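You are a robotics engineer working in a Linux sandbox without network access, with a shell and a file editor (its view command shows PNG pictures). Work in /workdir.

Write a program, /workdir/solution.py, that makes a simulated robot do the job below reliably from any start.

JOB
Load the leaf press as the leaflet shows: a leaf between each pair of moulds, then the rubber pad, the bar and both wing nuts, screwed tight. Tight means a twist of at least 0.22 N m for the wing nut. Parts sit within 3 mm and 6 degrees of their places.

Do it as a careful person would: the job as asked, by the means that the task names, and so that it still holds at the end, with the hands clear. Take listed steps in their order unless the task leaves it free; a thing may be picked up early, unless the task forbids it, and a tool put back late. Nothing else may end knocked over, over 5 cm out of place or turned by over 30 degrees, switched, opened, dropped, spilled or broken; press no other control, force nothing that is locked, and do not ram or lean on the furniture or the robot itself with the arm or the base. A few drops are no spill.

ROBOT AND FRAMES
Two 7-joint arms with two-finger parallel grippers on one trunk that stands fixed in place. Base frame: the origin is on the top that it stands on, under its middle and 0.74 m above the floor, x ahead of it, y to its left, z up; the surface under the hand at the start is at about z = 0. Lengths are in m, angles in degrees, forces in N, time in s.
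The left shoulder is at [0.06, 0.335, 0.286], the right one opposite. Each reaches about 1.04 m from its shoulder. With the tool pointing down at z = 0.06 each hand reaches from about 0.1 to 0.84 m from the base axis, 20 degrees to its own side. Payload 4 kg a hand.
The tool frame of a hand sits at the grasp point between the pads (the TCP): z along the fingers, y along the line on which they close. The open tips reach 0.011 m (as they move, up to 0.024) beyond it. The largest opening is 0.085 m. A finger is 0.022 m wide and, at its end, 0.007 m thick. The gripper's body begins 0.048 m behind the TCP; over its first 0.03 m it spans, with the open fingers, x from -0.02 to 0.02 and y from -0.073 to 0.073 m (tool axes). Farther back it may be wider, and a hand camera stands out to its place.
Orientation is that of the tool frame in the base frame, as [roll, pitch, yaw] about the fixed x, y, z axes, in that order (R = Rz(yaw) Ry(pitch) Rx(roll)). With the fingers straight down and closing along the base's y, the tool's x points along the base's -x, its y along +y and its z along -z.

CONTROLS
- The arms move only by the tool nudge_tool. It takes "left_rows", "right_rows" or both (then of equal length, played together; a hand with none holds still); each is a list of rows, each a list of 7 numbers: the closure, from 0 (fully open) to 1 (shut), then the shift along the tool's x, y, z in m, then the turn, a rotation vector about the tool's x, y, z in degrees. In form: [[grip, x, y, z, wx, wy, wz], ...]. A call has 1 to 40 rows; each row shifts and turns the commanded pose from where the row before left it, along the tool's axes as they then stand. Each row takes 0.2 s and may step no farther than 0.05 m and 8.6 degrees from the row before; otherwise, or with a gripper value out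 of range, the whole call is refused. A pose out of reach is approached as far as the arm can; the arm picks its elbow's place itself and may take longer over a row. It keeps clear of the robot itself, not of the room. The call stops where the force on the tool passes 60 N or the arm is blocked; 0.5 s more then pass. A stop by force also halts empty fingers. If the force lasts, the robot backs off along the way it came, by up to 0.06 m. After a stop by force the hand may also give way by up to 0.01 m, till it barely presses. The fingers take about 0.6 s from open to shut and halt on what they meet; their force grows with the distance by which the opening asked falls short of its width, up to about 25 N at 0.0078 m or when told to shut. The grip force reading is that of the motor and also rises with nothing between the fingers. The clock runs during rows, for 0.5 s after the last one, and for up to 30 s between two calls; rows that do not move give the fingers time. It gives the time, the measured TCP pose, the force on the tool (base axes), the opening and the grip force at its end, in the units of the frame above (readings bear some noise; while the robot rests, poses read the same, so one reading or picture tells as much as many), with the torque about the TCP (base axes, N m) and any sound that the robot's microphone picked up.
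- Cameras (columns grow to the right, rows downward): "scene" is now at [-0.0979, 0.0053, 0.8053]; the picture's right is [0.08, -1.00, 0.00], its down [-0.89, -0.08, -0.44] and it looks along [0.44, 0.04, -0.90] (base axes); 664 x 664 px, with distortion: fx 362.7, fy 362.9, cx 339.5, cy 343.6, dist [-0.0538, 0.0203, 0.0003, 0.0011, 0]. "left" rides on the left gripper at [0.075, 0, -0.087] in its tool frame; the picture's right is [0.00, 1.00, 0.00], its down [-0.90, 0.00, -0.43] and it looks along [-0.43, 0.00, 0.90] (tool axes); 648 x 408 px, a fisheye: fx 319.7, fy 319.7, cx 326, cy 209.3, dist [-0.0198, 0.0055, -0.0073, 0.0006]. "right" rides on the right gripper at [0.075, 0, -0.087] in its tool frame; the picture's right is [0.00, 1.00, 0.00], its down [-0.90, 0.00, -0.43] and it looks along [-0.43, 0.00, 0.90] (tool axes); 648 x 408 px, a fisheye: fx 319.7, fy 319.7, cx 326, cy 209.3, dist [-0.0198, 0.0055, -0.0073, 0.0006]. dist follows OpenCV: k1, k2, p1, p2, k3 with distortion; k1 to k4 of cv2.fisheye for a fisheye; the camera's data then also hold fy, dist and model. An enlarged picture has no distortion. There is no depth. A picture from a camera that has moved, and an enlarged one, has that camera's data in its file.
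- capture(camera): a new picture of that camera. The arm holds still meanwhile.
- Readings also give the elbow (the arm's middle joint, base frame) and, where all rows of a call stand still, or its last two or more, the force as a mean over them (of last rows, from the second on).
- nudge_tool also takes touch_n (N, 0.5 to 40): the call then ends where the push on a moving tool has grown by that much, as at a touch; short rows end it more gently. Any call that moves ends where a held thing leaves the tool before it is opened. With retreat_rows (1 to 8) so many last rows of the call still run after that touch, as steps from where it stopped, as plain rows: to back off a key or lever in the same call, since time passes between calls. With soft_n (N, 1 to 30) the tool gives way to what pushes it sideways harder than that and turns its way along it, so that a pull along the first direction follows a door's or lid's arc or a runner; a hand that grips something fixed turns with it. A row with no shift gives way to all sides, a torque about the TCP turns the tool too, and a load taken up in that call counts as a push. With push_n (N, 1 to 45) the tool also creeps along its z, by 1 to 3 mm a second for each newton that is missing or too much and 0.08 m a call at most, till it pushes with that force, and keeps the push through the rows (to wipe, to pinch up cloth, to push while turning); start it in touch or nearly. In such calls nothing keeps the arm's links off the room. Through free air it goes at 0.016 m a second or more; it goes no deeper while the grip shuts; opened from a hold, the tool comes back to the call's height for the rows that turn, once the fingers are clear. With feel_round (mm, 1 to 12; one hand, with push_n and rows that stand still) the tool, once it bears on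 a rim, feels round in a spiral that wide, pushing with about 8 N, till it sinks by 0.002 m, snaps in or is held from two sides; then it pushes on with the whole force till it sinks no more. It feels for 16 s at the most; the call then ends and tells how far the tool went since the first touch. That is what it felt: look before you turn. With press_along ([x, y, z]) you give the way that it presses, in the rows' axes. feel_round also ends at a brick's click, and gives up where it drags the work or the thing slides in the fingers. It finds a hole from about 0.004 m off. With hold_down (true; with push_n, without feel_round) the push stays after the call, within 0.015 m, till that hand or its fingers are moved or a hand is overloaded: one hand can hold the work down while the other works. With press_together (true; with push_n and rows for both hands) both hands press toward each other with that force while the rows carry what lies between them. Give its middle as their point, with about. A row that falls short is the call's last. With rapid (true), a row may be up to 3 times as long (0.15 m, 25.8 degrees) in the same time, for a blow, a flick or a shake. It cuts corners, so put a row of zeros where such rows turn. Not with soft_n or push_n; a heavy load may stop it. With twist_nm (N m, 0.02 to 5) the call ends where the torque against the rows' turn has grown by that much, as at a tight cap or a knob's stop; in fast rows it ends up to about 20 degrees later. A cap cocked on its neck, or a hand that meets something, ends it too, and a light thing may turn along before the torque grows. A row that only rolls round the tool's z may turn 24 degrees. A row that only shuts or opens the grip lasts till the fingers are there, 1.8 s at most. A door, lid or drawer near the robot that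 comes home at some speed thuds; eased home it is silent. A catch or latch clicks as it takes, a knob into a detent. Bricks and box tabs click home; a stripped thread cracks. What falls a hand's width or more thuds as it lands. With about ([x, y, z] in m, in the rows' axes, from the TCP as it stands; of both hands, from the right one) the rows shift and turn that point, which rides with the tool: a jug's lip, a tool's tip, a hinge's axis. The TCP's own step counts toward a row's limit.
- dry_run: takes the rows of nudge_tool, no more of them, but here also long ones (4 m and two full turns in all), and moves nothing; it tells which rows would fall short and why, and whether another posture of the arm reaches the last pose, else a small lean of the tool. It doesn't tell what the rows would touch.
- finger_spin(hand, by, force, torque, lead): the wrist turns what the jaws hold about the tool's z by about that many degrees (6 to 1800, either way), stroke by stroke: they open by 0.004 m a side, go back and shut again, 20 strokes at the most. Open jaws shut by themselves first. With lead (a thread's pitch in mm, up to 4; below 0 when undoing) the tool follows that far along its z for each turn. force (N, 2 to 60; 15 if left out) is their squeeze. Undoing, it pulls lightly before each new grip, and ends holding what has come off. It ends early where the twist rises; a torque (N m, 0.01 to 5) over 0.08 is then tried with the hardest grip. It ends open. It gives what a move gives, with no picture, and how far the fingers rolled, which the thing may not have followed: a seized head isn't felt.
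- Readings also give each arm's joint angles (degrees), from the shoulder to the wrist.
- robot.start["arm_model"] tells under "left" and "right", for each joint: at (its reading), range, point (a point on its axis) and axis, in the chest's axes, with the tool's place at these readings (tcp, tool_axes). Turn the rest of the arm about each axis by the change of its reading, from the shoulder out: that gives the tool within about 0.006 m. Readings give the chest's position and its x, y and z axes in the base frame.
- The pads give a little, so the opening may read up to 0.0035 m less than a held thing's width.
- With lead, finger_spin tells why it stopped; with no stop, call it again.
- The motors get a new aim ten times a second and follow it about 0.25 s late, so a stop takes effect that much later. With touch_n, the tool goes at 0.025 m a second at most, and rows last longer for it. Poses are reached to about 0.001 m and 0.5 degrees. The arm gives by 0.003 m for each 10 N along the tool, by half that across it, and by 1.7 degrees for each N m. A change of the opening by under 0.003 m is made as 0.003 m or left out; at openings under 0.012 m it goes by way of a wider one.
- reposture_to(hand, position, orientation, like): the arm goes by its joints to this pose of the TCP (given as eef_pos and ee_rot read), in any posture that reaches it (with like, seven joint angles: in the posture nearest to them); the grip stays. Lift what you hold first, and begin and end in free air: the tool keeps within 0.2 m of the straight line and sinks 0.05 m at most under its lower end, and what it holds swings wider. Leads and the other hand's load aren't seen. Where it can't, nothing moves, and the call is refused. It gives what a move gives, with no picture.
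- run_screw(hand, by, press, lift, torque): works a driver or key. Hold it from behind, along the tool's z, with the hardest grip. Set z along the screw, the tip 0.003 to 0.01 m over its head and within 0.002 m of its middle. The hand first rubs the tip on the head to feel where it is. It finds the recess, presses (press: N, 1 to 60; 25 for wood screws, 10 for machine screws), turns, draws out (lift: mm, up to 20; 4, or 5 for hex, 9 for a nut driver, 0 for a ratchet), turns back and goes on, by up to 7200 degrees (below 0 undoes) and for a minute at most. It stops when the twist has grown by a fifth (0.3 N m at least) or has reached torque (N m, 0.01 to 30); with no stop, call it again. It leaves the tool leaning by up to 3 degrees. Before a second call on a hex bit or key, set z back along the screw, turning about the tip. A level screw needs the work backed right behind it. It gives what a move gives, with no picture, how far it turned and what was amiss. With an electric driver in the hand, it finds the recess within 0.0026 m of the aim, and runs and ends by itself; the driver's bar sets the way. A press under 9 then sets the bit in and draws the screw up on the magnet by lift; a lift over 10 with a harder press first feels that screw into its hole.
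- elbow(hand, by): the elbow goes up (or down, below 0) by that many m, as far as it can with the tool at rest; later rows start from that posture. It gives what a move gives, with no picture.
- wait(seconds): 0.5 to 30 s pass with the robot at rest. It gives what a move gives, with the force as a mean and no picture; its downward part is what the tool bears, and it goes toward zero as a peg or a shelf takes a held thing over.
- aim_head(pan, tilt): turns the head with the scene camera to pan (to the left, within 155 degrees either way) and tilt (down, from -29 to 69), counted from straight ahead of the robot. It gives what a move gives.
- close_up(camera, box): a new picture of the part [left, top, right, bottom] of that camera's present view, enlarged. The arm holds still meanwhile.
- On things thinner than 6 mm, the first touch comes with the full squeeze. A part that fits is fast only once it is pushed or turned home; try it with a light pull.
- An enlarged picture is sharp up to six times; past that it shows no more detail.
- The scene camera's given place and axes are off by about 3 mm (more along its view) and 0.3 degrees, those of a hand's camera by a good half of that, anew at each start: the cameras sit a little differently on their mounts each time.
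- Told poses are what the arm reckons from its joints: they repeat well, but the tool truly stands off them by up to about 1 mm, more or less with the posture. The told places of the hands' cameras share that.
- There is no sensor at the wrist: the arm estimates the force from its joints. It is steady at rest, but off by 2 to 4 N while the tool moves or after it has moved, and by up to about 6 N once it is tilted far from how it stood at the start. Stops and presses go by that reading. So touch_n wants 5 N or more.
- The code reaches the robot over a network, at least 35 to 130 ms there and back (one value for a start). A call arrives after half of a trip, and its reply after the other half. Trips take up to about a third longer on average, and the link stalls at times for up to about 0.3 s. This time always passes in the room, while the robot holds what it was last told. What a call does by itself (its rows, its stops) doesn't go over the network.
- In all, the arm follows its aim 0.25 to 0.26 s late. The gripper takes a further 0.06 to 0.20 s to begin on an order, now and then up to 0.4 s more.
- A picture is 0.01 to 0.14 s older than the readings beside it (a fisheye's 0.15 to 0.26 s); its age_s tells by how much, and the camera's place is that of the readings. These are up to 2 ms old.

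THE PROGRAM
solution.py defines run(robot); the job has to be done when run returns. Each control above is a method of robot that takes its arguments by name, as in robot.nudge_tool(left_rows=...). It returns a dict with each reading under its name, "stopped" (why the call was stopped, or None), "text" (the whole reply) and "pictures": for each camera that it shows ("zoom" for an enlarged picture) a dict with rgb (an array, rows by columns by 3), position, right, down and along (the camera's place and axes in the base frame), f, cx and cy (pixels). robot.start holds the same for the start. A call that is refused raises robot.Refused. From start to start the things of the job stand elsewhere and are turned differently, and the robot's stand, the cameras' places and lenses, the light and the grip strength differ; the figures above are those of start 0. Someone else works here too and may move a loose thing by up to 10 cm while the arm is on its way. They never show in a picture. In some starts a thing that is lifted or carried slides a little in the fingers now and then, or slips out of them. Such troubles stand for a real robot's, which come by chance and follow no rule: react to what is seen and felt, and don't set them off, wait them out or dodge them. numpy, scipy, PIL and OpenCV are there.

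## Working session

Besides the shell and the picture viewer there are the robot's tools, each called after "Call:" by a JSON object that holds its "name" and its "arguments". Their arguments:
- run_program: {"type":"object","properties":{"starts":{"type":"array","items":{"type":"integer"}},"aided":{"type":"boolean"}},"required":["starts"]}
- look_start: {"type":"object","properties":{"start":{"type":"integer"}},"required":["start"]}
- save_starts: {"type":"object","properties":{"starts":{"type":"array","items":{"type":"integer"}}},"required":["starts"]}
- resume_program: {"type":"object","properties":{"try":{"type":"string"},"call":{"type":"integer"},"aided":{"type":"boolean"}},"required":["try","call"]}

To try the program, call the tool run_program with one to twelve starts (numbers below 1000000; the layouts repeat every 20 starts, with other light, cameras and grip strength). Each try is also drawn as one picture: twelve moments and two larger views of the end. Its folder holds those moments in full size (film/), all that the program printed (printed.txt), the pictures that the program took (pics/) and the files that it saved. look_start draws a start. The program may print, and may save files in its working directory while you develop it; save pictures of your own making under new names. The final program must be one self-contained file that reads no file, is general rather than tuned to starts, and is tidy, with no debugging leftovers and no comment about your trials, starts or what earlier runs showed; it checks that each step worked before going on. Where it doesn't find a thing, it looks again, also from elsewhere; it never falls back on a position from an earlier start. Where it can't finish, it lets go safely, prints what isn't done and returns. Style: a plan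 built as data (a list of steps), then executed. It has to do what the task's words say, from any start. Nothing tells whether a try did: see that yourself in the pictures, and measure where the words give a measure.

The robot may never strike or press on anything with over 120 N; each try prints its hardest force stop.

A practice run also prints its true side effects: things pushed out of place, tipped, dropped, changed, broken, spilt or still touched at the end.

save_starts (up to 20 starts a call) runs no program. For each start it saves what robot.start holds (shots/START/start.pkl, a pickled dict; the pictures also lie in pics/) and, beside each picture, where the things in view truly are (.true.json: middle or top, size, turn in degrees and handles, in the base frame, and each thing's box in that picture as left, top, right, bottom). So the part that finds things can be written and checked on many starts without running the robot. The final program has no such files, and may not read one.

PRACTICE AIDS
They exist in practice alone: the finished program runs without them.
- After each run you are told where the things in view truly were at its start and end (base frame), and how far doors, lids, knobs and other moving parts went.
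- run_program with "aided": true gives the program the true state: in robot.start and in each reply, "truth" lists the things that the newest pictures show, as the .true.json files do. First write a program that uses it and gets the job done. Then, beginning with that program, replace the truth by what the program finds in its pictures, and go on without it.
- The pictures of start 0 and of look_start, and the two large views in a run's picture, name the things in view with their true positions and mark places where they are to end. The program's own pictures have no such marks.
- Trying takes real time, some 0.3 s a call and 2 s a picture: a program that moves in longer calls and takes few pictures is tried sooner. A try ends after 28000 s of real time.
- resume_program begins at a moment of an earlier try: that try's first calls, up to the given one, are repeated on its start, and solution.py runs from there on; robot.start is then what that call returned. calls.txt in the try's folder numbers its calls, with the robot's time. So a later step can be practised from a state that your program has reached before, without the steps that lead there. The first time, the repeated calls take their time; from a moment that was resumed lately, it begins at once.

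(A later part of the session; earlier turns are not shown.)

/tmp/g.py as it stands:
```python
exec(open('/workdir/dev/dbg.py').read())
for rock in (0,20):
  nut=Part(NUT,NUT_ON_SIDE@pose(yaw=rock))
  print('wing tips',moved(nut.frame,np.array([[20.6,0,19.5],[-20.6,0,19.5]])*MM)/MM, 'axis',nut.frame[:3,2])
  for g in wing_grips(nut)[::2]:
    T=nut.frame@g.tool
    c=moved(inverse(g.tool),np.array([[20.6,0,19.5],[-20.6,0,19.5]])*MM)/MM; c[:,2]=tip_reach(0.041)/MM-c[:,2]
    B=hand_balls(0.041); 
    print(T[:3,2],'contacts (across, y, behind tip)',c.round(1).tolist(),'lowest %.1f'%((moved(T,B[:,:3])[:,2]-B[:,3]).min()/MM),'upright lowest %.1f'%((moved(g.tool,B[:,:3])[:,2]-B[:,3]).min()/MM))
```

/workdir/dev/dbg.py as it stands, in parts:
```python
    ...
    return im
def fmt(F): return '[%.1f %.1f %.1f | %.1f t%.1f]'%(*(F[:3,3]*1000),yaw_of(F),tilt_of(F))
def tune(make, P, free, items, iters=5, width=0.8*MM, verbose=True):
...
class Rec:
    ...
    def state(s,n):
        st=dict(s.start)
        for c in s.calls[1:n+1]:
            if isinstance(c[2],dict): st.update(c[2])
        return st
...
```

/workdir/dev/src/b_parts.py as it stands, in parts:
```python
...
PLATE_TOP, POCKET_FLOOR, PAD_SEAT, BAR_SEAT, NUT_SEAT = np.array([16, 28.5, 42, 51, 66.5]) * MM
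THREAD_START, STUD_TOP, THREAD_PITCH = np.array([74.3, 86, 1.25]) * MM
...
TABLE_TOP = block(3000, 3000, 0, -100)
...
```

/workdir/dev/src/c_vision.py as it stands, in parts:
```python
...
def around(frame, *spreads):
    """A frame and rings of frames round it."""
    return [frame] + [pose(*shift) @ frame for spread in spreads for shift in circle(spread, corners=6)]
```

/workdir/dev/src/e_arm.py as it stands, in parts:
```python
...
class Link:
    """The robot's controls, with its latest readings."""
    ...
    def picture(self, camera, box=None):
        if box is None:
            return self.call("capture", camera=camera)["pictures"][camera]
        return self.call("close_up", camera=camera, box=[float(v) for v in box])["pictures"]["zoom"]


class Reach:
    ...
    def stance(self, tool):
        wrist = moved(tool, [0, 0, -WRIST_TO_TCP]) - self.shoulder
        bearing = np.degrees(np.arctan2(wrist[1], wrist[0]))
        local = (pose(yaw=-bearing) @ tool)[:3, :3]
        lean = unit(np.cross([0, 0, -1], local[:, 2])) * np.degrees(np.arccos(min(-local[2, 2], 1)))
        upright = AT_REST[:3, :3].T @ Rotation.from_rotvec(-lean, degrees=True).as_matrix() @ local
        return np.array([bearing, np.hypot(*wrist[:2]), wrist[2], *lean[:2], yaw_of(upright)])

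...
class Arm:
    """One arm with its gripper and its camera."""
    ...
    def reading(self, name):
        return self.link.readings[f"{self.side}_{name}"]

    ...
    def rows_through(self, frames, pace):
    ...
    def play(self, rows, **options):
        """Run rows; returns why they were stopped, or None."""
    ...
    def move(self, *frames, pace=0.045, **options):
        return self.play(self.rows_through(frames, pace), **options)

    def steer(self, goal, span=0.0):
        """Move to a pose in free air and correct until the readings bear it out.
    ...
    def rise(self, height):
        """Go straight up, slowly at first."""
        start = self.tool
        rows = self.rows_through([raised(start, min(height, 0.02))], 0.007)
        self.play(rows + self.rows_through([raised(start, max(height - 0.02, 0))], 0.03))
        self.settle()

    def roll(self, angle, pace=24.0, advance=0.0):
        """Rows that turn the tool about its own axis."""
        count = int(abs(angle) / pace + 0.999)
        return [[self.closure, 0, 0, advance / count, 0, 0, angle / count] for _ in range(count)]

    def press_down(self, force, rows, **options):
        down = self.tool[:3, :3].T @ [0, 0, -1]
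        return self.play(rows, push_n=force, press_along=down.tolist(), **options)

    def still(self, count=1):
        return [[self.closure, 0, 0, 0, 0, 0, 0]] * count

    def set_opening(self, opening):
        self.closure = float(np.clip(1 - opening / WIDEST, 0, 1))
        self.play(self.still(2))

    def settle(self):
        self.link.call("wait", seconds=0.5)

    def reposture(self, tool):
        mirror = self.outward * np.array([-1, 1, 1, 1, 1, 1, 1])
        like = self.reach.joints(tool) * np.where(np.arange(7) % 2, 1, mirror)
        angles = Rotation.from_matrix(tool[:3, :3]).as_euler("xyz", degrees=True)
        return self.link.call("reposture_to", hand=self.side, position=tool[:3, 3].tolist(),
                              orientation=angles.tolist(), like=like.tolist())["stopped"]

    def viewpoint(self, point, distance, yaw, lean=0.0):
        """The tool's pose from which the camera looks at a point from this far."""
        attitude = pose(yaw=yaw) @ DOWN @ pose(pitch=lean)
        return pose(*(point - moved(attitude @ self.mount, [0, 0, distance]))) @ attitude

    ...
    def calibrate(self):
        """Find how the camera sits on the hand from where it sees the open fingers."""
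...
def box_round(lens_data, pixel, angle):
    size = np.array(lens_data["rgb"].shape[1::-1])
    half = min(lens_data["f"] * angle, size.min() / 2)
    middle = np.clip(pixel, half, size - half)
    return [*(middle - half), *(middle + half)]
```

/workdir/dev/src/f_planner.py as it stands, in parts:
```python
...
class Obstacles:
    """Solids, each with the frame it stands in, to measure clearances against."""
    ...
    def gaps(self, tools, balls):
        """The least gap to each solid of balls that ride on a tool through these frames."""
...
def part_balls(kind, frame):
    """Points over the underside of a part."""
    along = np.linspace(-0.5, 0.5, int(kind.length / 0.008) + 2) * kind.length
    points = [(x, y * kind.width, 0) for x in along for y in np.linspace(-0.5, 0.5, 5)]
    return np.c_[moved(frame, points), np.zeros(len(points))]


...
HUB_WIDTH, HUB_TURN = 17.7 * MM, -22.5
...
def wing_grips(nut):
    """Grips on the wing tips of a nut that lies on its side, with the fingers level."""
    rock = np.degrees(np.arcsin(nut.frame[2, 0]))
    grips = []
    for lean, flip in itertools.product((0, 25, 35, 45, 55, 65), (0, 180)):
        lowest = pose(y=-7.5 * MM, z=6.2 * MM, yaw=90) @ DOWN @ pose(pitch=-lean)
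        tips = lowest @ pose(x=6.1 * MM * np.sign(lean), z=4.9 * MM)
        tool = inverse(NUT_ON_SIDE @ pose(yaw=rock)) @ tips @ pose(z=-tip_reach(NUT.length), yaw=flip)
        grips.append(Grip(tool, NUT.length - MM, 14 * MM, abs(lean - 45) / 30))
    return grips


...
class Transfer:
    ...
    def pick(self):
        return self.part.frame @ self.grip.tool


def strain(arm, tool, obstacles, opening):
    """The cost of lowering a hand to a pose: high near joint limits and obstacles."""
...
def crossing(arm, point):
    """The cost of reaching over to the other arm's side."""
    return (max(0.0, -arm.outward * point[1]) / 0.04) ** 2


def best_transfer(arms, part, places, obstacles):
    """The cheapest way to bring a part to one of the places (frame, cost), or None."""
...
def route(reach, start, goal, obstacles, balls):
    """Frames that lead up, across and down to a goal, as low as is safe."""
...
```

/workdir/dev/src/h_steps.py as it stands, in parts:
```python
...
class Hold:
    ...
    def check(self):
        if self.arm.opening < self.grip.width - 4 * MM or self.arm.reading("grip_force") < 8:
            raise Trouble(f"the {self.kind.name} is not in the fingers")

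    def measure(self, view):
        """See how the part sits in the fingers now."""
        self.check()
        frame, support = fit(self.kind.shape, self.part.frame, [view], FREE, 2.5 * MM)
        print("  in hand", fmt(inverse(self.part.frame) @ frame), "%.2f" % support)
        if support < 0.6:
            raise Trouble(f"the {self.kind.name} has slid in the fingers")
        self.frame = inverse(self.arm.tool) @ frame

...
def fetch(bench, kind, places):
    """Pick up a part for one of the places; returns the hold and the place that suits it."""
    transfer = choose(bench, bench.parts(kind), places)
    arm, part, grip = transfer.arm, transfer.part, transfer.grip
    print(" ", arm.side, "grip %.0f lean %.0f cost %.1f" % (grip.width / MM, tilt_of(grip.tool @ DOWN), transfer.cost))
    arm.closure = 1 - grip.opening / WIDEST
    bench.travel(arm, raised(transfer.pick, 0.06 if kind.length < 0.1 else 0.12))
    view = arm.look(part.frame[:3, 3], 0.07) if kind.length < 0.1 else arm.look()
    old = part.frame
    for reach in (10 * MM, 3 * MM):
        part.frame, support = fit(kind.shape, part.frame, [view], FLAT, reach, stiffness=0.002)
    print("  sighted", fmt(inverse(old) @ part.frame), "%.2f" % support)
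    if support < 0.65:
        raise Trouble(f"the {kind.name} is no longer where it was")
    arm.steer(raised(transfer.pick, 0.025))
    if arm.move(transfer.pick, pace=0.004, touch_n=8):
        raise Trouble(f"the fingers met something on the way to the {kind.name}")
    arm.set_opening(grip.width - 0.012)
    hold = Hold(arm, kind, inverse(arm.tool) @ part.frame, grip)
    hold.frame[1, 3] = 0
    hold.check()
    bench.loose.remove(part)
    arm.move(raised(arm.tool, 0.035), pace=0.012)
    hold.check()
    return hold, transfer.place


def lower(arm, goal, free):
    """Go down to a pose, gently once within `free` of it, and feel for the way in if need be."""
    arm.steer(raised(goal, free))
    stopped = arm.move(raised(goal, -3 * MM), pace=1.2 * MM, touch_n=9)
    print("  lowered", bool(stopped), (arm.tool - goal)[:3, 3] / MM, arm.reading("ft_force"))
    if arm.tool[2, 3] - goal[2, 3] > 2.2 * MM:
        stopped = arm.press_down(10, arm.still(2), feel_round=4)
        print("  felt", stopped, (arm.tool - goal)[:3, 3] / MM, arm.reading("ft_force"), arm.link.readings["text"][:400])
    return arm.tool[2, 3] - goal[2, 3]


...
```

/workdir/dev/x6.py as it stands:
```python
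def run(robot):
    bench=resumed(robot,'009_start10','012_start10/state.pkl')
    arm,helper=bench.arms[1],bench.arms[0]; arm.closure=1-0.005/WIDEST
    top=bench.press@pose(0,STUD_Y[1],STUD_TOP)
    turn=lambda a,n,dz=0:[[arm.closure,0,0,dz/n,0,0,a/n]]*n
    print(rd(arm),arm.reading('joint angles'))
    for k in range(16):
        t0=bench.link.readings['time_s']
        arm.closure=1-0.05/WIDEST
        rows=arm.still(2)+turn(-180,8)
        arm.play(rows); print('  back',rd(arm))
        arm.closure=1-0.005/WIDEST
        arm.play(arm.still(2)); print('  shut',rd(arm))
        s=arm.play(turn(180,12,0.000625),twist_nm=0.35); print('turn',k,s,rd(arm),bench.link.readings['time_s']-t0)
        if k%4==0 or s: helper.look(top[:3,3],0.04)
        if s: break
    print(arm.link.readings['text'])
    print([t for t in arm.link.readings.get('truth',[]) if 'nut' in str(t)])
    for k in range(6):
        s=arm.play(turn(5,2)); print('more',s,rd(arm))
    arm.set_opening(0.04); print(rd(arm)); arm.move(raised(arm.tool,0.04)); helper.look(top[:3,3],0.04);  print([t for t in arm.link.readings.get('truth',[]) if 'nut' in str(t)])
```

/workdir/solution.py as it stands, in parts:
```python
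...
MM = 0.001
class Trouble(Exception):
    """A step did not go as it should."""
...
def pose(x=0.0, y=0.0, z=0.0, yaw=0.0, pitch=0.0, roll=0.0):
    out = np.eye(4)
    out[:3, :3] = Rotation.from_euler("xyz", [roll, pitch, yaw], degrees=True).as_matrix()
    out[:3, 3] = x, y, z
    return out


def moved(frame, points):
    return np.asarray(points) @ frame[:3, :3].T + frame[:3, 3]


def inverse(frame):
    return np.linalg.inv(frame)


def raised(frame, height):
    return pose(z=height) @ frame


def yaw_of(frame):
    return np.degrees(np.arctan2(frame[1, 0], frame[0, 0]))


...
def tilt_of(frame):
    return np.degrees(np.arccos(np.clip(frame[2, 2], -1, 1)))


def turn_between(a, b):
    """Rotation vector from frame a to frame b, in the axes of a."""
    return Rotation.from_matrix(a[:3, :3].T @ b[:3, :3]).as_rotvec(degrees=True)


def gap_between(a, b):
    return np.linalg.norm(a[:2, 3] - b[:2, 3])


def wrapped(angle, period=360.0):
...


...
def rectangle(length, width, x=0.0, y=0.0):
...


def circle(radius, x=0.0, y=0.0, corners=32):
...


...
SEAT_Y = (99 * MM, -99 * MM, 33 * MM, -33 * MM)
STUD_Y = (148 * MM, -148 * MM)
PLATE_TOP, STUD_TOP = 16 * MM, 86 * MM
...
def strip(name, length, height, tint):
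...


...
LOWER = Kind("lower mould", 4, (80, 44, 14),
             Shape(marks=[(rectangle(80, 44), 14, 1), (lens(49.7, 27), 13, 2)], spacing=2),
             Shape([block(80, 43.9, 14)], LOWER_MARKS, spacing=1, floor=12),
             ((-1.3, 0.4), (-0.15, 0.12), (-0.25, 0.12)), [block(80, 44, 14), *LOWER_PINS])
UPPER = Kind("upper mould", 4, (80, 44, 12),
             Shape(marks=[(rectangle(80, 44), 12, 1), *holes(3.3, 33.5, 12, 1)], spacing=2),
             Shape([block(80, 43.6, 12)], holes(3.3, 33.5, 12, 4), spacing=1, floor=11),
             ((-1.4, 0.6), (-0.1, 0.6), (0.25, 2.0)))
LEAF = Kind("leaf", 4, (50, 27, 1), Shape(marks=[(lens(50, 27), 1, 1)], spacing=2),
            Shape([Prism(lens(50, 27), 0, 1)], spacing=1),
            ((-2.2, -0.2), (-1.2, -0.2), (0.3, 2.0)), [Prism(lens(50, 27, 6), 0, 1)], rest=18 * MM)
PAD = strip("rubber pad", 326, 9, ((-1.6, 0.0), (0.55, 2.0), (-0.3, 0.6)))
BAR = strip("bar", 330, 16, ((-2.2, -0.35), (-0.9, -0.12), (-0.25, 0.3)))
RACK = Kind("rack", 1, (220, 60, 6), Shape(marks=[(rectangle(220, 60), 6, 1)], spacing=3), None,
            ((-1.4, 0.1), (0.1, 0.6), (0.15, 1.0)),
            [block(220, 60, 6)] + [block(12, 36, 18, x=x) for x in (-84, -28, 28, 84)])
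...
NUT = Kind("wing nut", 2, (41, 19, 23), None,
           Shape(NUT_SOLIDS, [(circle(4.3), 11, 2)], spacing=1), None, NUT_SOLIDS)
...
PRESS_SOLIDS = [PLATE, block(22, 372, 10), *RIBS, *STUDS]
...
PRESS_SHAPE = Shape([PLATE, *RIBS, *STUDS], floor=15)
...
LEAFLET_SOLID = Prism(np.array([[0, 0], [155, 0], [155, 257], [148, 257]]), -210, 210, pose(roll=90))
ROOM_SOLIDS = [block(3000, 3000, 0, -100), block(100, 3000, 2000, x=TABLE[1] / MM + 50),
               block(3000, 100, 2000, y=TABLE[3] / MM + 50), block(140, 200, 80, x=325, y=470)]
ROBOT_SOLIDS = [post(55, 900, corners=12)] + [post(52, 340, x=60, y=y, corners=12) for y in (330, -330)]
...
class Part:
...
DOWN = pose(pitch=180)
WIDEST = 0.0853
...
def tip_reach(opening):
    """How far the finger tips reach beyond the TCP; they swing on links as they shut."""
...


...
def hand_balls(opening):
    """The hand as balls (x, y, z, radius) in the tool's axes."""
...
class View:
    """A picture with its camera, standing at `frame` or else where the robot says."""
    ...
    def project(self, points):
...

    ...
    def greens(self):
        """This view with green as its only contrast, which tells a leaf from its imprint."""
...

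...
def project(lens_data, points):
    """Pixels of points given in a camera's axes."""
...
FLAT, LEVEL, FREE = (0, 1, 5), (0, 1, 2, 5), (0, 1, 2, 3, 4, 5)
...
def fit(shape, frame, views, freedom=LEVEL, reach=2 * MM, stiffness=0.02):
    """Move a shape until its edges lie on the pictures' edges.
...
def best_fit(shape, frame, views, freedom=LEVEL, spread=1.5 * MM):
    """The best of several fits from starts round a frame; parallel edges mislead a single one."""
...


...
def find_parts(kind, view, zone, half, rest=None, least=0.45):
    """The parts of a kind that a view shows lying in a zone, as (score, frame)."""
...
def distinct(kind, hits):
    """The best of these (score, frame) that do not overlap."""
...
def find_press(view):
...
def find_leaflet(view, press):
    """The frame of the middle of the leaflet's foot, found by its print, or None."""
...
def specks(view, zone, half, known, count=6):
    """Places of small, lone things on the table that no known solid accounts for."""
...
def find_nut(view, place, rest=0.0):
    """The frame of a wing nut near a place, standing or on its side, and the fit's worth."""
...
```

```bash
cd /workdir && sed -i 's/tips = lowest @ pose(x=6.1 \* MM/tips = lowest @ pose(x=-6.1 * MM/' dev/src/f_planner.py && python3 /tmp/g.py | sed -n '2,7p' && cat > dev/src/g_bench.py <<'E'
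# ---------------------------------------------------------------- knowing the bench

class Bench:
    """The robot at its bench: what lies where, and how to move and look round it."""

    def __init__(self, robot):
        self.link = Link(robot)
        self.arms = [Arm(self.link, side) for side in ("left", "right")]
        self.press = self.leaflet = self.hold = None
        self.loose, self.placed, self.misses = [], [], []

    def parts(self, kind):
        return [part for part in self.loose if part.kind is kind]

    def missing(self, kind):
        return kind.count - sum(part.kind is kind for part in self.placed)

    def placed_at(self, kind, frame):
        return min((part for part in self.placed if part.kind is kind),
                   key=lambda part: gap_between(part.frame, frame))

    def things(self, but=None):
        """All solids that stand on the table."""
        fixed = [(self.press, solid) for solid in PRESS_SOLIDS + ROOM_SOLIDS]
        fixed += [(np.eye(4), solid) for solid in ROBOT_SOLIDS] + [(self.leaflet, LEAFLET_SOLID)]
        return fixed + [solid for part in self.loose + self.placed if part is not but for solid in part.solids]

    def obstacles(self, but=None):
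        return Obstacles(self.things(but) + [(np.eye(4), TABLE_TOP)])

    def free_spots(self, part, count=2):
        """Clear places on the table, handy for the arms and near a part."""
        others, balls = Obstacles(self.things(but=part)), np.array([[0, 0, 0.003, part.kind.length / 2]])
        spots = [pose(x, side * y) for x in np.arange(0.3, 0.52, 0.03) for y in np.arange(0.18, 0.48, 0.03)
                 for side in (1, -1)]
        spots.sort(key=lambda spot: gap_between(spot, part.frame) + 2 * abs(spot[0, 3] - 0.38)
                   + 5 * max(0.0, 0.06 - others.gaps([spot], balls).min()))
        return spots[:count]

    def other(self, arm):
        return self.arms[arm is self.arms[0]]

    # Moving

    def travel(self, arm, goal, alone=True):
        """Take a hand, with what it holds, to a pose in free air."""
        if alone:
            self.park(self.other(arm))
        balls = hand_balls(round(max(arm.opening, WIDEST * (1 - arm.closure)), 3))
        if self.hold and self.hold.arm is arm:
            balls = np.vstack([balls, part_balls(self.hold.kind, self.hold.frame)])
        stopped = arm.move(*route(arm.reach, arm.tool, goal, self.obstacles(), balls))
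        if stopped:
            note("  stopped:", stopped)
            raise Trouble(f"the {arm.side} hand was stopped on its way")
        arm.settle()
        if np.linalg.norm(arm.tool[:3, 3] - goal[:3, 3]) > 0.01:
            raise Trouble(f"the {arm.side} hand fell short")

    def park(self, arm):
        if np.linalg.norm(arm.tool[:3, 3] - arm.parking[:3, 3]) > 0.02:
            self.travel(arm, arm.parking, alone=False)
            if abs(arm.reading("joint angles")[2]) > 10:
                arm.reposture(arm.parking)
        if arm.closure:
            arm.set_opening(WIDEST)
            arm.settle()

    # Looking

    def look_at(self, point, distance, radius=None):
        """A view of a point from the hand that gets there most easily."""
        obstacles = self.obstacles()
        options = [(arm, arm.viewpoint(point, distance, yaw, lean))
                   for arm in self.arms for lean in (10, -10) for yaw in range(0, 360, 30)]
        costs = [crossing(arm, point) + strain(arm, tool, obstacles, WIDEST) for arm, tool in options]
        if min(costs) == np.inf:
            raise Trouble("no hand can get there to look")
        arm, tool = options[np.argmin(costs)]
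        arm.closure = 0.0
        self.travel(arm, tool)
        return arm.look(point, radius) if radius else arm.look()

    def get_ready(self):
        """Calibrate the hands' cameras, measure the press and find the parts."""
        for arm in self.arms:
            arm.reposture(arm.parking)
            arm.calibrate()
        for pan, tilt in ((0, 62), (25, 55), (-25, 55)):
            self.link.call("aim_head", pan=pan, tilt=tilt)
            scene = View(self.link.picture("scene"))
            self.press = find_press(scene)
            self.leaflet = None if self.press is None else find_leaflet(scene, self.press)
            if self.leaflet is not None:
                break
        else:
            raise Trouble("the press and its leaflet are not to be seen")
        arm, views = self.arms[0], []
        for y in (0.095, -0.095):
            point = moved(self.press, [0, y, PLATE_TOP])
            self.travel(arm, arm.viewpoint(point, 0.21, 180 - 40 * np.sign(y)))
            views.append(arm.look(point, 0.085))
        for reach in (12 * MM, 6 * MM):
            self.press, _ = fit(PRESS_SHAPE, self.press, views, FLAT, reach, stiffness=0.001)
        self.press, support = best_fit(PRESS_SHAPE, around(self.press, 1.5 * MM, 4 * MM), views, FLAT)
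        note("  press", fmt(self.press), "%.2f" % support)
        if support < 0.5:
            raise Trouble("the press could not be measured")
        self.survey()

    def survey(self):
        """Find all loose parts anew, with the arms out of the way."""
        for arm in self.arms:
            self.park(arm)
        scene = View(self.link.picture("scene"))
        leaflet = find_leaflet(scene, self.press)
        self.leaflet = self.leaflet if leaflet is None else leaflet
        screen = scene.hidden_by = [(self.leaflet, LEAFLET_SOLID)]

        def enlarge(point, radius):
            box = box_round(scene.picture, scene.project(point), radius / np.linalg.norm(point - scene.eye))
            return View(self.link.picture("scene", box), hidden_by=screen)

        sides = [(arm, self.press @ pose(y=arm.outward * 0.28)) for arm in self.arms]
        zooms = [(enlarge(zone[:3, 3], 0.35), zone) for _, zone in sides]
        looks = [(arm.look(hidden_by=screen), zone) for arm, zone in sides]
        self.loose = []
        for kind in (LOWER, UPPER, LEAF, RACK, PAD, BAR):
            self.gather(kind, [(scene, self.press)] if kind in (PAD, BAR) else zooms + looks)
        self.gather_nuts(zooms, enlarge)
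        for kind in (LOWER, UPPER, LEAF, RACK, PAD, BAR, NUT): note("  " + kind.name, *[fmt(p.frame) for p in self.parts(kind)]) if self.missing(kind) else 0  #dbg

    def keep(self, kind, hits):
        """Add the likeliest of these (score, frame) to the loose parts, as far as any are missing."""
        known = [part for part in self.placed + self.loose if part.kind is kind]
        hits = [(score - 0.15 * sum(miss.kind is kind and gap_between(miss.frame, frame) < 0.02
                                    for miss in self.misses), frame)
                for score, frame in hits if all(gap_between(part.frame, frame) > 0.03 for part in known)]
        self.loose += [Part(kind, frame) for score, frame in distinct(kind, hits)[:kind.count - len(known)]
                       if score > 0.4]

    def gather(self, kind, sightings):
        if self.missing(kind):
            self.keep(kind, [hit for view, zone in sightings for hit in find_parts(kind, view, zone, (0.3, 0.34))])

    def gather_nuts(self, sightings, enlarge):
        found = [speck for view, zone in sightings for speck in specks(view, zone, (0.3, 0.34), self.things())]
        for _, place in sorted(found, key=lambda speck: -speck[0])[:8]:
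            if len(self.parts(NUT)) < self.missing(NUT):
                frame, support = find_nut(enlarge(place, 0.06), place)
                note("  speck", place / MM, fmt(frame), "%.2f" % support)
                self.keep(NUT, [(support, frame)] if support > 0.62 else [])

    def search(self, kind):
        """The loose parts of a kind; if none is known, the hands look round the table for one."""
        lookouts = [pose(x, side * y) for y in (0.2, 0.42, 0.0) for x in (0.2, 0.44) for side in (1, -1)][:-1]
        for zone in lookouts:
            if self.parts(kind):
                break
            try:
                view = self.look_at(zone[:3, 3], 0.34)
            except Trouble:
                continue
            view.hidden_by.append((self.leaflet, LEAFLET_SOLID))
            if kind is NUT:
                self.gather_nuts([(view, zone)], lambda point, radius: self.look_at(point, 0.2, radius))
            else:
                self.gather(kind, [(view, zone)])
        if not self.parts(kind):
            raise Trouble(f"no {kind.name} is to be found")
        return self.parts(kind)
E
cat > dev/src/h_handling.py <<'E'
# ---------------------------------------------------------------- taking and putting down

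@dataclass(eq=False)
class Hold:
    """A part in a hand. Its frame is in the tool's axes; `origin` is where it was taken from."""
    arm: Arm
    kind: Kind
    frame: np.ndarray
    grip: Grip
    origin: np.ndarray

    @property
    def part(self):
        return Part(self.kind, self.arm.tool @ self.frame)

    @property
    def firm(self):
        return self.arm.opening > 0.55 * self.grip.width and self.arm.reading("grip_force") > 8

    def tool_for(self, place):
        return place @ inverse(self.frame)

    def check(self):
        if not self.firm or abs(self.arm.opening - self.grip.width) > 4.5 * MM:
            note("  opening", self.arm.opening, self.arm.reading("grip_force"))
            raise Trouble(f"the {self.kind.name} is not held as it should be")

    def slides(self):
        """Where the part may have slid to in the fingers, the likeliest first."""
        pivot = self.arm.tool @ pose(z=tip_reach(self.grip.width) - 5 * MM)
        steps = np.array([0, 3, -3, 6, -6, 10, -10]) * MM
        slides = sorted(itertools.product(steps, repeat=3), key=np.linalg.norm)[:98]
        return [pivot @ pose(x=x, z=z, pitch=np.degrees(2 * dip / self.kind.length)) @ inverse(pivot) @ self.part.frame
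                for x, z, dip in slides]

    def measure(self, *views):
        """See how the part sits in the fingers now."""
        self.check()
        frame, support = best_fit(self.kind.shape, self.slides(), views, FREE, 2.5 * MM)
        level, level_support = fit(self.kind.shape, self.part.frame, views, LEVEL, 2.5 * MM)
        note("  in hand", fmt(inverse(self.part.frame) @ frame), turn_between(self.part.frame, frame), "%.2f" % support, fmt(inverse(self.part.frame) @ level), "%.2f" % level_support)
        if support < 0.6:
            raise Trouble(f"the {self.kind.name} cannot be made out in the fingers")
        self.frame = inverse(self.arm.tool) @ (level if level_support > support - 0.03 else frame)


def choose(bench, parts, places):
    """The cheapest way to bring one of the parts to one of the places, or None."""
    transfers = [best_transfer(bench.arms, part, places, bench.obstacles(but=part)) for part in parts]
    return min(filter(None, transfers), key=lambda transfer: transfer.cost, default=None)


def sight(bench, part, view, spreads):
    """Correct a loose part's frame by a view from close by."""
    starts = around(part.frame, *spreads)
    if spreads:
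        starts.insert(0, fit(part.kind.shape, part.frame, [view], FLAT, 10 * MM, stiffness=0.002)[0])
    frame, support = best_fit(part.kind.shape, starts, [view], FLAT, 3 * MM)
    note("  sighted", fmt(inverse(part.frame) @ frame), "%.2f" % support)
    if support < 0.6:
        bench.misses.append(part)
        raise Trouble(f"the {part.kind.name} is no longer where it was")
    part.frame = frame


def take(bench, transfer):
    """Pick a part up, looking on the way that it is still there."""
    arm, part, grip = transfer.arm, transfer.part, transfer.grip
    note(" ", arm.side, "grip %.0f lean %.0f cost %.1f" % (grip.width / MM, tilt_of(transfer.pick @ DOWN), transfer.cost), fmt(part.frame))
    small = part.kind.length < 0.1

    def look():
        return arm.look(part.middle, part.kind.length / 2 + 0.03) if small else arm.look()

    arm.closure = 1 - grip.opening / WIDEST
    bench.travel(arm, raised(transfer.pick, 0.06 if small else 0.12))
    sight(bench, part, look(), (3 * MM, 7 * MM))
    arm.steer(raised(transfer.pick, 0.025))
    arm.move(transfer.pick, pace=0.004, touch_n=8)
    if arm.tool[2, 3] - transfer.pick[2, 3] > 2.5 * MM:
        raise Trouble(f"the fingers met something on the way to the {part.kind.name}")
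    arm.settle()
    sight(bench, part, look(), ())
    if gap_between(arm.tool, transfer.pick) > 3 * MM:
        raise Trouble(f"the {part.kind.name} has been moved")
    arm.set_opening(grip.width - 0.012)
    hold = bench.hold = Hold(arm, part.kind, inverse(arm.tool) @ part.frame, grip, part.frame)
    hold.frame[1, 3] = inverse(grip.tool)[1, 3]
    bench.loose.remove(part)
    hold.check()
    arm.rise(0.035)
    hold.check()
    return hold


def let_go(bench):
    hold, bench.hold = bench.hold, None
    hold.arm.set_opening(max(hold.grip.release, min(hold.arm.opening + 4 * MM, WIDEST)))
    hold.arm.rise(0.06)


def put_down(bench, place):
    """Set the held part on the table, by touch."""
    hold = bench.hold
    goal = hold.tool_for(place)
    bench.travel(hold.arm, raised(goal, 0.035))
    hold.arm.steer(raised(goal, 0.02))
    hold.arm.move(raised(goal, 0 if hold.kind is LEAF else -3 * MM), pace=2 * MM, touch_n=7)
    note("  put down", (hold.arm.tool - goal)[:3, 3] / MM)
    part = Part(hold.kind, place)
    let_go(bench)
    bench.loose.append(part)
    return part


def turned_every_way(spots, attitude):
    return [(spot @ pose(yaw=yaw) @ attitude, 0.0) for spot in spots for yaw in range(0, 360, 30)]


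def either_way(frame):
    return [(frame @ pose(yaw=flip), 0.0) for flip in (0, 180)]


def fetch(bench, parts, places):
    """Pick up one of the parts; returns the hold and that of the places which suits the grip.

    If no grip serves at both ends, a part is first laid down again more handily.
    """
    transfer = choose(bench, parts, places)
    for part in [] if transfer else parts:
        obstacles = bench.obstacles(but=part)
        attitude = pose(yaw=-yaw_of(part.frame)) @ pose(*-part.frame[:2, 3]) @ part.frame
        handy = [(spot, cost) for spot, cost in turned_every_way(bench.free_spots(part, 1), attitude)
                 if best_transfer(bench.arms, Part(part.kind, spot), places, obstacles)]
        shift = choose(bench, [part], handy)
        if shift:
            take(bench, shift)
            transfer = choose(bench, [put_down(bench, shift.place)], places)
            break
    if not transfer:
        raise Trouble(f"no {parts[0].kind.name} lies where it can be gripped")
    return take(bench, transfer), transfer.place


def present(bench, place, height):
    """Bring the held part over a place and measure it there; returns the view."""
    hold = bench.hold
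    bench.travel(hold.arm, raised(hold.tool_for(place), height))
    view = hold.arm.look(raised(place, 0.6 * height)[:3, 3], hold.kind.length / 2 + 0.04)
    hold.measure(view)
    view.hidden_by += hold.part.solids
    return view


def lower(arm, goal, force=10):
    """Go down to a pose by touch, feeling for the way in if need be; tells whether it is reached."""
    stopped = arm.move(raised(goal, -3 * MM), pace=1.5 * MM, touch_n=force - 1)
    note("  lowered", bool(stopped), (arm.tool - goal)[:3, 3] / MM, arm.reading("ft_force"))
    if arm.tool[2, 3] - goal[2, 3] > 2.2 * MM:
        stopped = arm.press_down(force, arm.still(2), feel_round=4)
        note("  felt", stopped, (arm.tool - goal)[:3, 3] / MM, arm.reading("ft_force"))
    return arm.tool[2, 3] - goal[2, 3] <= 2.2 * MM


def recover(bench):
    """Get both hands clear, with anything still held put back, and look the bench over anew."""
    hold = bench.hold = bench.hold if bench.hold and bench.hold.firm else None
    for arm in bench.arms:
        if not (hold and hold.arm is arm):
            arm.set_opening(min(arm.opening + 4 * MM, WIDEST))
        arm.rise(max(0.16 - arm.tool[2, 3], 0.0))
    if hold:
        put_down(bench, hold.origin)
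    if bench.leaflet is not None:
        bench.survey()
E
rm dev/src/h_steps.py; cat > dev/src/i_steps.py <<'E'
# ---------------------------------------------------------------- loading the press

def insert(bench, place, free, aim=lambda view: np.eye(4)):
    """Lower the held part into its place, which begins to bind `free` above it, and let go.

    `aim` corrects the place by a view of it. Returns the corrected place.
    """
    hold = bench.hold
    for _ in range(3):
        target = aim(present(bench, place, free + 0.04)) @ place
        goal = hold.tool_for(target)
        hold.arm.steer(raised(goal, free + 3 * MM))
        if lower(hold.arm, goal):
            hold.check()
            let_go(bench)
            return target
        hold.arm.rise(0.03)
    raise Trouble(f"the {hold.kind.name} does not go into its place")


def confirm(bench, kind, place, view, freedom=FREE, highest=2.7 * MM):
    """Check by a view that a part sits in its place, and record it."""
    frame, support = best_fit(kind.shape, around(place, 1.5 * MM, 4 * MM), [view], freedom)
    error = inverse(place) @ frame
    corner = moved(error, np.c_[rectangle(kind.length, kind.width), np.zeros(4)])[:, 2].max()
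    note("  placed", fmt(error), "corner %.1f" % (corner / MM), "%.2f" % support)
    if support < 0.55 or gap_between(place, frame) > 2.6 * MM or abs(yaw_of(error)) > 5 or corner > highest:
        raise Trouble(f"the {kind.name} does not sit in its place")
    bench.placed.append(Part(kind, pose(*frame[:2, 3], place[2, 3], yaw_of(frame))))


def aim_at(mould):
    """A function that tells from a view how far a lower mould stands from where it is expected."""
    def aim(view):
        frame, support = fit(LOWER.shape, mould.frame, [view], FLAT, 2.5 * MM)
        note("  mould", fmt(inverse(mould.frame) @ frame), "%.2f" % support)
        return frame @ inverse(mould.frame) if support > 0.6 else np.eye(4)
    return aim


def seat_lower_mould(bench, seat):
    hold, place = fetch(bench, bench.search(LOWER), either_way(bench.press @ pose(y=seat, z=PLATE_TOP)))
    insert(bench, place, 4 * MM)
    confirm(bench, LOWER, place, hold.arm.look(place[:3, 3], 0.075))


def lay_leaf(bench, seat):
    """The fingers reach under the leaf, so it is let go just over the mould."""
    mould = bench.placed_at(LOWER, bench.press @ pose(y=seat))
    places = [(frame @ pose(z=0.0185 + 0.016 * abs(np.sin(np.radians(roll))), roll=roll), abs(roll) / 10)
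              for frame, _ in either_way(mould.frame) for roll in (0, 4, -4, 7, -7)]
    hold, place = fetch(bench, bench.search(LEAF), places)
    arm, correction = hold.arm, aim_at(mould)(present(bench, place, 0.04))
    goal = hold.tool_for(correction @ place)
    arm.move(raised(goal, 0.006), pace=0.015)
    if not arm.move(goal, pace=1.5 * MM, touch_n=6):
        arm.steer(goal)
    note("  lowered", (arm.tool - goal)[:3, 3] / MM, arm.reading("ft_force"))
    hold.check()
    let_go(bench)
    pocket = raised(correction @ mould.frame, POCKET_FLOOR - PLATE_TOP)
    confirm(bench, LEAF, pocket, arm.look(pocket[:3, 3], 0.06).greens(), FLAT)


def cap_with_upper_mould(bench, seat):
    mould = bench.placed_at(LOWER, bench.press @ pose(y=seat))
    hold, place = fetch(bench, bench.search(UPPER), either_way(raised(mould.frame, LOWER.height)))
    place = insert(bench, place, 8 * MM, aim_at(mould))
    confirm(bench, UPPER, place, hold.arm.look(place[:3, 3], 0.075), highest=4.5 * MM)


def thread_strip(bench, kind, height):
    """Lay the pad or the bar over both studs, with the other hand watching one end."""
    hold, place = fetch(bench, bench.search(kind), either_way(bench.press @ pose(z=height, yaw=90)))
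    arm, helper = hold.arm, bench.other(hold.arm)
    over = raised(place, STUD_TOP - height)
    stud = moved(bench.press, [0, helper.outward * STUD_Y[0], STUD_TOP])
    bench.travel(arm, raised(hold.tool_for(over), 0.015))
    bench.travel(helper, pose(0.02, helper.outward * 0.1, 0.05) @ pose(*stud, yaw=180) @ DOWN, alone=False)

    def watch():
        arm.settle()
        hold.measure(arm.look(), helper.look(stud - [0, 0, 0.01], 0.07))
        return moved(hold.part.frame, [[y, 0, 0] for y in STUD_Y])[:, 2].max()

    for attempt in range(4):
        watch()
        start = hold.tool_for(over)
        arm.steer(raised(start, 3 * MM), span=STUD_Y[0])
        wiggle = np.tile(circle((1 + 0.5 * attempt) * MM, corners=6), (3, 1))
        depths = np.linspace(1, 6, len(wiggle)) * MM
        arm.move(*[pose(*shift, -depth) @ start for shift, depth in zip(wiggle, depths)], raised(start, -0.01),
                 pace=3 * MM, touch_n=15)
        if watch() < STUD_TOP - 4.5 * MM:
            break
        arm.rise(0.025)
    else:
        raise Trouble(f"the {kind.name} does not go over both studs")
    goal = raised(arm.tool, height - hold.part.frame[2, 3])
    if not any(lower(arm, goal, force) for force in (14, 18, 24)):
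        raise Trouble(f"the {kind.name} sticks on the studs")
    let_go(bench)
    view = helper.look(stud - [0, 0, 0.03], 0.07)
    bench.park(helper)
    confirm(bench, kind, place, view, FLAT)


# ---------------------------------------------------------------- the wing nuts

def inspect_nut(bench, nut):
    """Look at a loose nut from close by, to see how it lies."""
    frame, support = find_nut(bench.look_at(nut.middle, 0.18, 0.05), nut.middle)
    note("  nut", fmt(frame), "%.2f" % support)
    if support < 0.62:
        bench.misses.append(nut)
        raise Trouble("the wing nut is no longer where it was")
    nut.frame = frame
    return nut


def set_nut(bench, stud):
    """Put a nut over a stud, after standing it up if it lies on its side."""
    nut = inspect_nut(bench, min(bench.search(NUT), key=lambda part: part.fallen))
    if nut.fallen:
        _, spot = fetch(bench, [nut], turned_every_way(bench.free_spots(nut), np.eye(4)))
        nut = inspect_nut(bench, put_down(bench, spot))
        if nut.fallen:
            raise Trouble("the wing nut does not stay standing")
    _, place = fetch(bench, [nut], turned_every_way([bench.press @ pose(y=stud, z=THREAD_START)], np.eye(4)))
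    bench.placed.append(Part(NUT, insert(bench, place, STUD_TOP - THREAD_START)))


class Winder:
    """A hand that turns a nut on its stud by half turns, taking a fresh grip for each."""
    OPEN, SHUT, PRIED = 0.05, 0.005, HUB_WIDTH + 3 * MM

    def __init__(self, bench, stud):
        self.nut = bench.placed_at(NUT, bench.press @ pose(y=stud))
        self.axis = bench.press @ pose(y=stud, z=NUT_SEAT + 5.5 * MM + tip_reach(HUB_WIDTH)) @ DOWN
        self.arm = arm = min(bench.arms, key=lambda arm: crossing(arm, self.axis[:3, 3])
                             + strain(arm, self.at(0, arm), bench.obstacles(but=self.nut), self.OPEN))
        arm.closure = 1 - self.OPEN / WIDEST
        bench.travel(arm, raised(self.at(self.twist), 0.045))
        self.sight()
        self.axis[:2, 3] = self.nut.frame[:2, 3]
        arm.steer(raised(self.at(self.twist), 0.03))
        arm.move(self.at(self.twist), pace=0.004, touch_n=10)
        if arm.tool[2, 3] - self.axis[2, 3] > 2.5 * MM:
            raise Trouble("the fingers met something on the way to the wing nut")

    def at(self, twist, arm=None):
        reach = (arm or self.arm).reach
        return reach.tool([*reach.stance(self.axis)[:5], twist])

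    @property
    def twist(self):
        """The wrist's twist at which the fingers meet the flats of the hub."""
        return wrapped(self.arm.reach.stance(self.nut.frame @ pose(yaw=HUB_TURN) @ DOWN)[5] + 45, 180) - 45

    def sight(self, freedom=FLAT):
        starts = [self.nut.frame @ pose(yaw=yaw) for yaw in sorted(range(-84, 96, 12), key=abs)]
        frame, support = best_fit(NUT.shape, starts, [self.arm.look(self.nut.middle, 0.04)], freedom)
        note("  nut on stud", fmt(frame), fmt(inverse(self.nut.frame) @ frame), "%.2f" % support)
        if support < 0.5 or gap_between(frame, self.axis) > 3 * MM:
            raise Trouble("the wing nut is not on its stud")
        self.nut.frame = frame

    def grip(self):
        """Go back with open fingers as far as the wrist allows, and take hold of the hub."""
        arm, twist = self.arm, self.twist
        now = arm.reach.stance(arm.tool)[5]
        arm.closure = 1 - self.OPEN / WIDEST
        rows = arm.still() + arm.rows_through([self.at(now)], 0.01) + arm.roll(twist - now)
        if arm.play(rows):
            raise Trouble("the fingers caught on the wing nut")
        arm.set_opening(self.SHUT)
        if not HUB_WIDTH - 3 * MM < arm.opening < HUB_WIDTH + 9 * MM:
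            raise Trouble("the fingers do not close on the nut's hub")
        return 90 - twist

    def turn(self, angle, pace, **options):
        """Turn clockwise, following the thread down; tells whether the wings pried the fingers apart."""
        arm, before = self.arm, self.arm.reach.stance(self.arm.tool)[5]
        stopped = arm.play(arm.roll(angle, pace, THREAD_PITCH * angle / 360), **options)
        turned = arm.reach.stance(arm.tool)[5] - before
        note("  turned %.0f" % turned, bool(stopped), fmt(arm.tool), arm.reading("ft_force"), arm.reading("torque"), arm.opening)
        height = max(self.nut.frame[2, 3] - THREAD_PITCH * turned / 360, NUT_SEAT)
        self.nut.frame = pose(*self.axis[:2, 3], height, yaw_of(arm.tool @ DOWN) - HUB_TURN)
        return arm.opening > self.PRIED

    def leave(self):
        self.arm.set_opening(self.OPEN)
        self.arm.rise(0.045)


def run_nut_down(bench, stud):
    """Catch the thread and run the nut down to just over the bar, so that the bar stays level."""
    winder = Winder(bench, stud)
    while winder.nut.frame[2, 3] > NUT_SEAT + 2 * MM:
        catching = winder.nut.frame[2, 3] > THREAD_START - THREAD_PITCH
        if winder.turn(winder.grip(), 15, **({"push_n": 5} if catching else {"twist_nm": 0.5})):
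            break
    arm = winder.arm
    caught = arm.opening < winder.PRIED and arm.move(raised(arm.tool, 6 * MM), pace=MM, touch_n=8)
    winder.leave()
    if not caught:
        winder.nut.frame[2, 3] = THREAD_START
        raise Trouble("the wing nut does not run on the thread")


def tighten_nut(bench, stud):
    """Turn until the wings pry the shut fingers apart, which takes about twice the twist asked for."""
    winder = Winder(bench, stud)
    for _ in range(16):
        angle = winder.grip()
        count = int(angle / 30 + 0.9)
        if any(winder.turn(angle / count, 8, twist_nm=0.5) for _ in range(count)):
            break
    else:
        raise Trouble("the wing nut does not come tight")
    winder.leave()
    winder.sight(LEVEL)
    if winder.nut.frame[2, 3] > NUT_SEAT + 3.5 * MM:
        raise Trouble("the wing nut has stuck above the bar")
E
cat > dev/src/j_plan.py <<'E'
# ---------------------------------------------------------------- the plan

@dataclass
class Step:
    name: str
    action: object
    arguments: tuple = ()


SEATS = list(enumerate(SEAT_Y, 1))
STUD_SIDES = list(zip(("left", "right"), STUD_Y))
PLAN = [
    Step("look over the bench", Bench.get_ready),
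    *[Step(f"seat lower mould {n}", seat_lower_mould, (y,)) for n, y in SEATS],
    *[Step(f"lay leaf {n}", lay_leaf, (y,)) for n, y in SEATS],
    *[Step(f"put on upper mould {n}", cap_with_upper_mould, (y,)) for n, y in SEATS],
    Step("put on the rubber pad", thread_strip, (PAD, PAD_SEAT)),
    Step("put on the bar", thread_strip, (BAR, BAR_SEAT)),
    *[Step(f"{verb} the {side} wing nut", action, (y,)) for side, y in STUD_SIDES
      for verb, action in (("put on", set_nut), ("run down", run_nut_down))],
    *[Step(f"tighten the {side} wing nut", tighten_nut, (y,)) for side, y in STUD_SIDES],
]
ATTEMPTS = 6


def attempt(bench, step, failures):
    """Do a step, starting it afresh after any trouble; tells whether it got done."""
    for number in range(ATTEMPTS):
        try:
            if number:
                recover(bench)
            note(step.name)
            step.action(bench, *step.arguments)
            save(bench)  #dbg
            return True
        except failures as trouble:
            print(f"{step.name}: {trouble}")
    return False


def stand_clear(bench, failures):
    try:
        clear_hands(bench)
    except failures as trouble:
        print(f"clearing the hands: {trouble}")


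def run(robot):
    bench, failures = Bench(robot), (Trouble, robot.Refused)
    remaining = list(itertools.dropwhile(lambda step: attempt(bench, step, failures), PLAN))
    stand_clear(bench, failures)
    if remaining:
        print("Not done: " + "; ".join(step.name for step in remaining))
    else:
        print("The press is loaded and both wing nuts are tight.")
E
python3 - <<'E'
def sub(p,a,b):
    s=open(p).read(); assert a in s,(p,a); open(p,'w').write(s.replace(a,b))
H='/workdir/dev/src/h_handling.py'
sub(H,'''def recover(bench):
    """Get both hands clear, with anything still held put back, and look the bench over anew."""
''','''def clear_hands(bench):
    """Put back anything that is still held, and park both hands."""
''')
sub(H,'''    if bench.leaflet is not None:
        bench.survey()
''','''    if bench.leaflet is not None:
        for arm in bench.arms:
            bench.park(arm)


def recover(bench):
    clear_hands(bench)
    if bench.leaflet is not None:
        bench.survey()
''')
sub('/workdir/dev/src/e_arm.py','''        return self.link.call("reposture_to", hand=self.side, position=tool[:3, 3].tolist(),
                              orientation=angles.tolist(), like=like.tolist())["stopped"]
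''','''        self.link.call("reposture_to", hand=self.side, position=tool[:3, 3].tolist(),
                       orientation=angles.tolist(), like=like.tolist())
        self.settle()
''')
E
cat > dev/build.sh <<'E'
#!/bin/bash
# usage: dev/build.sh [extra.py ...]   (no extras: final build, with the debug lines stripped)
cd /workdir
python3 - "$@" <<'P'
import glob,sys,re
parts=[open(f).read().strip('\n') for f in sorted(glob.glob('dev/src/*.py'))+sys.argv[1:]]
text='\n\n\n'.join(parts)+'\n'
if len(sys.argv)==1:
    text=''.join(l for l in text.splitlines(True) if not (l.strip().startswith('note(') or l.rstrip().endswith('#dbg')))
open('solution.py','w').write(text)
P
python3 -m py_compile solution.py && wc -l solution.py
E
cat > dev/rec.py <<'E'
import pickle, traceback
np.set_printoptions(precision=2,suppress=True,linewidth=170)
def fmt(F): return '[%.1f %.1f %.1f | %.1f t%.1f]'%(*(F[:3,3]*1000),yaw_of(F),tilt_of(F))
KINDS={k.name:k for k in (LOWER,UPPER,LEAF,PAD,BAR,RACK,NUT)}
STATES={}
def save(bench):
    STATES[REC[0].n]=([a.mount for a in bench.arms],bench.press,bench.leaflet,[(p.kind.name,p.frame.copy()) for p in bench.loose],[(p.kind.name,p.frame.copy()) for p in bench.placed],[a.closure for a in bench.arms])
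    pickle.dump(STATES,open('states.pkl','wb'))
class Recorder:
    def __init__(s,robot):
        s.robot=robot; s.start=robot.start; s.Refused=robot.Refused; s.n=0; s.f=open('rec.pkl','wb'); s.dump(dict(robot.start))
    def dump(s,o): pickle.dump(o,s.f); s.f.flush()
    def __getattr__(s,name):
        def call(**k):
            s.n+=1
            try: o=getattr(s.robot,name)(**k)
            except s.Refused as e: s.dump((name,k,str(e))); raise
            s.dump((name,k,dict(o)))
            for l in o['text'].split('\n'):
                if 'sound' in l or 'heard' in l: note('  SOUND',l)
            return o
        return call
_print=print; REC=[None]
def note(*a):
    with open('log.txt','a') as f: _print('%3d'%(REC[0].n if REC[0] else 0),*a,file=f)
def print(*a): note('!!',*a); _print(*a)
_run=run
def run(robot):
    REC[0]=Recorder(robot)
    try: _run(REC[0])
    except Exception: note(traceback.format_exc()); _print(traceback.format_exc()[-300:])
E
cat > dev/resume.py <<'E'
def resumed(robot,first,state):
    old=pickle.load(open(f'/workdir/runs/{first}/rec.pkl','rb')); new=dict(robot.start); new.pop('pictures',None)
    robot.start={**old,**new}
    bench=Bench(robot); m,bench.press,bench.leaflet,loose,placed=state[:5]
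    for a,x in zip(bench.arms,m): a.mount=x; a.closure=float(np.clip(1-a.opening/WIDEST,0,1))
    bench.loose=[Part(KINDS[n],f) for n,f in loose]; bench.placed=[Part(KINDS[n],f) for n,f in placed]
    return bench
def run_from(robot,first,state,name,last=None):
    bench=resumed(robot,first,state); names=[s.name for s in PLAN]; failures=(Trouble,robot.Refused)
    for step in PLAN[names.index(name):names.index(last)+1 if last else None]:
        if not attempt(bench,step,failures): print('gave up'); break
    stand_clear(bench,failures)
def state_of(run,n): return pickle.load(open(f'/workdir/runs/{run}/states.pkl','rb'))[n]
E
cat > dev/x8.py <<'E'
def run(robot): run_from(robot,'009_start10',pickle.load(open('/workdir/runs/010_start10/state.pkl','rb')),'put on the left wing nut')
E
sed -i 's/^def fmt(F)/def note(*a): print(*a)\ndef save(b): pass\ndef fmt(F)/' dev/dbg.py
dev/build.sh dev/resume.py dev/x8.py dev/rec.py
```

```text
 [-20.6  -8.    9.5]] axis [ 0. -1.  0.]
[ 0.  0. -1.] contacts (across, y, behind tip) [[0.5, -20.6, 8.2], [0.5, 20.6, 8.2]] lowest 1.3 upright lowest -27.0
[ 0.    0.42 -0.91] contacts (across, y, behind tip) [[5.2, -20.6, 8.1], [5.2, 20.6, 8.1]] lowest 0.5 upright lowest 3.1
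[ 0.    0.57 -0.82] contacts (across, y, behind tip) [[4.6, -20.6, 7.9], [4.6, 20.6, 7.9]] lowest 0.5 upright lowest 3.8
[ 0.    0.71 -0.71] contacts (across, y, behind tip) [[4.1, -20.6, 7.6], [4.1, 20.6, 7.6]] lowest 0.7 upright lowest 4.9
[ 0.    0.82 -0.57] contacts (across, y, behind tip) [[3.7, -20.6, 7.2], [3.7, 20.6, 7.2]] lowest -9.1 upright lowest 6.3
1663 solution.py
```

Call:
{"name": "resume_program", "arguments": {"try": "010_start10", "call": 390}}

```text
start 10: the program ran to its end; ended at 1097 s after 232 calls; force stops 0; side effects: none; picture: runs/015_start10/film.png
truly, at the start (base frame, m): lower mould middle [0.256, 0.266, 0.011], turned -41.0 degrees; leaf blank middle [0.478, 0.403, 0.019], turned -97.0 degrees; upper mould middle [0.276, -0.211, 0.006], turned -118.0 degrees; lower mould middle [0.17, 0.364, 0.011], turned -89.0 degrees; leaf blank middle [0.471, 0.348, 0.019], turned -97.0 degrees; upper mould middle [0.263, -0.345, 0.006], turned -115.0 degrees; lower mould middle [0.358, 0.258, 0.011], turned -87.0 degrees; leaf blank middle [0.463, 0.292, 0.019], turned -97.0 degrees; upper mould middle [0.38, -0.226, 0.006], turned -86.0 degrees; lower mould middle [0.346, 0.369, 0.011], turned -77.0 degrees; leaf blank middle [0.456, 0.236, 0.019], turned -97.0 degrees; upper mould middle [0.347, -0.357, 0.006], turned 1.0 degrees; rubber pad middle [0.186, 0.024, 0.005], turned -71.0 degrees; press bar middle [0.46, -0.02, 0.008], turned -81.0 degrees; wing nut middle [0.461, -0.247, 0.01], turned -57.0 degrees; wing nut middle [0.542, -0.303, 0.012], turned 3.0 degrees
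truly, at the end (base frame, m): lower mould middle [0.337, 0.057, 0.027], turned -90.0 degrees; upper mould middle [0.337, 0.057, 0.036], turned 90.0 degrees; lower mould middle [0.339, -0.008, 0.027], turned 90.0 degrees; upper mould middle [0.339, -0.008, 0.036], turned -90.0 degrees; lower mould middle [0.337, 0.124, 0.027], turned -90.0 degrees; upper mould middle [0.337, 0.124, 0.036], turned 90.0 degrees; lower mould middle [0.338, -0.075, 0.027], turned -91.0 degrees; upper mould middle [0.338, -0.075, 0.036], turned 89.0 degrees; rubber pad middle [0.338, 0.023, 0.047], turned 90.0 degrees; press bar middle [0.338, 0.024, 0.059], turned -90.0 degrees; wing nut middle [0.461, -0.247, 0.01], turned -57.0 degrees; wing nut middle [0.338, 0.172, 0.08], turned 84.0 degrees; leaf rest middle [0.467, 0.32, 0.009], turned -97.0 degrees; green stock box middle [0.648, 0.474, 0.029], turned -88.0 degrees; leaflet middle [0.633, 0.0, 0.133], turned -89.0 degrees
put on the right wing nut: the wing nut is no longer where it was
put on the right wing nut: the left hand fell short
put on the right wing nut: the left hand fell short
put on the right wing nut: the left hand fell short
put on the right wing nut: the left hand fell short
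put on the right wing nut: the left hand fell short
gave up
```

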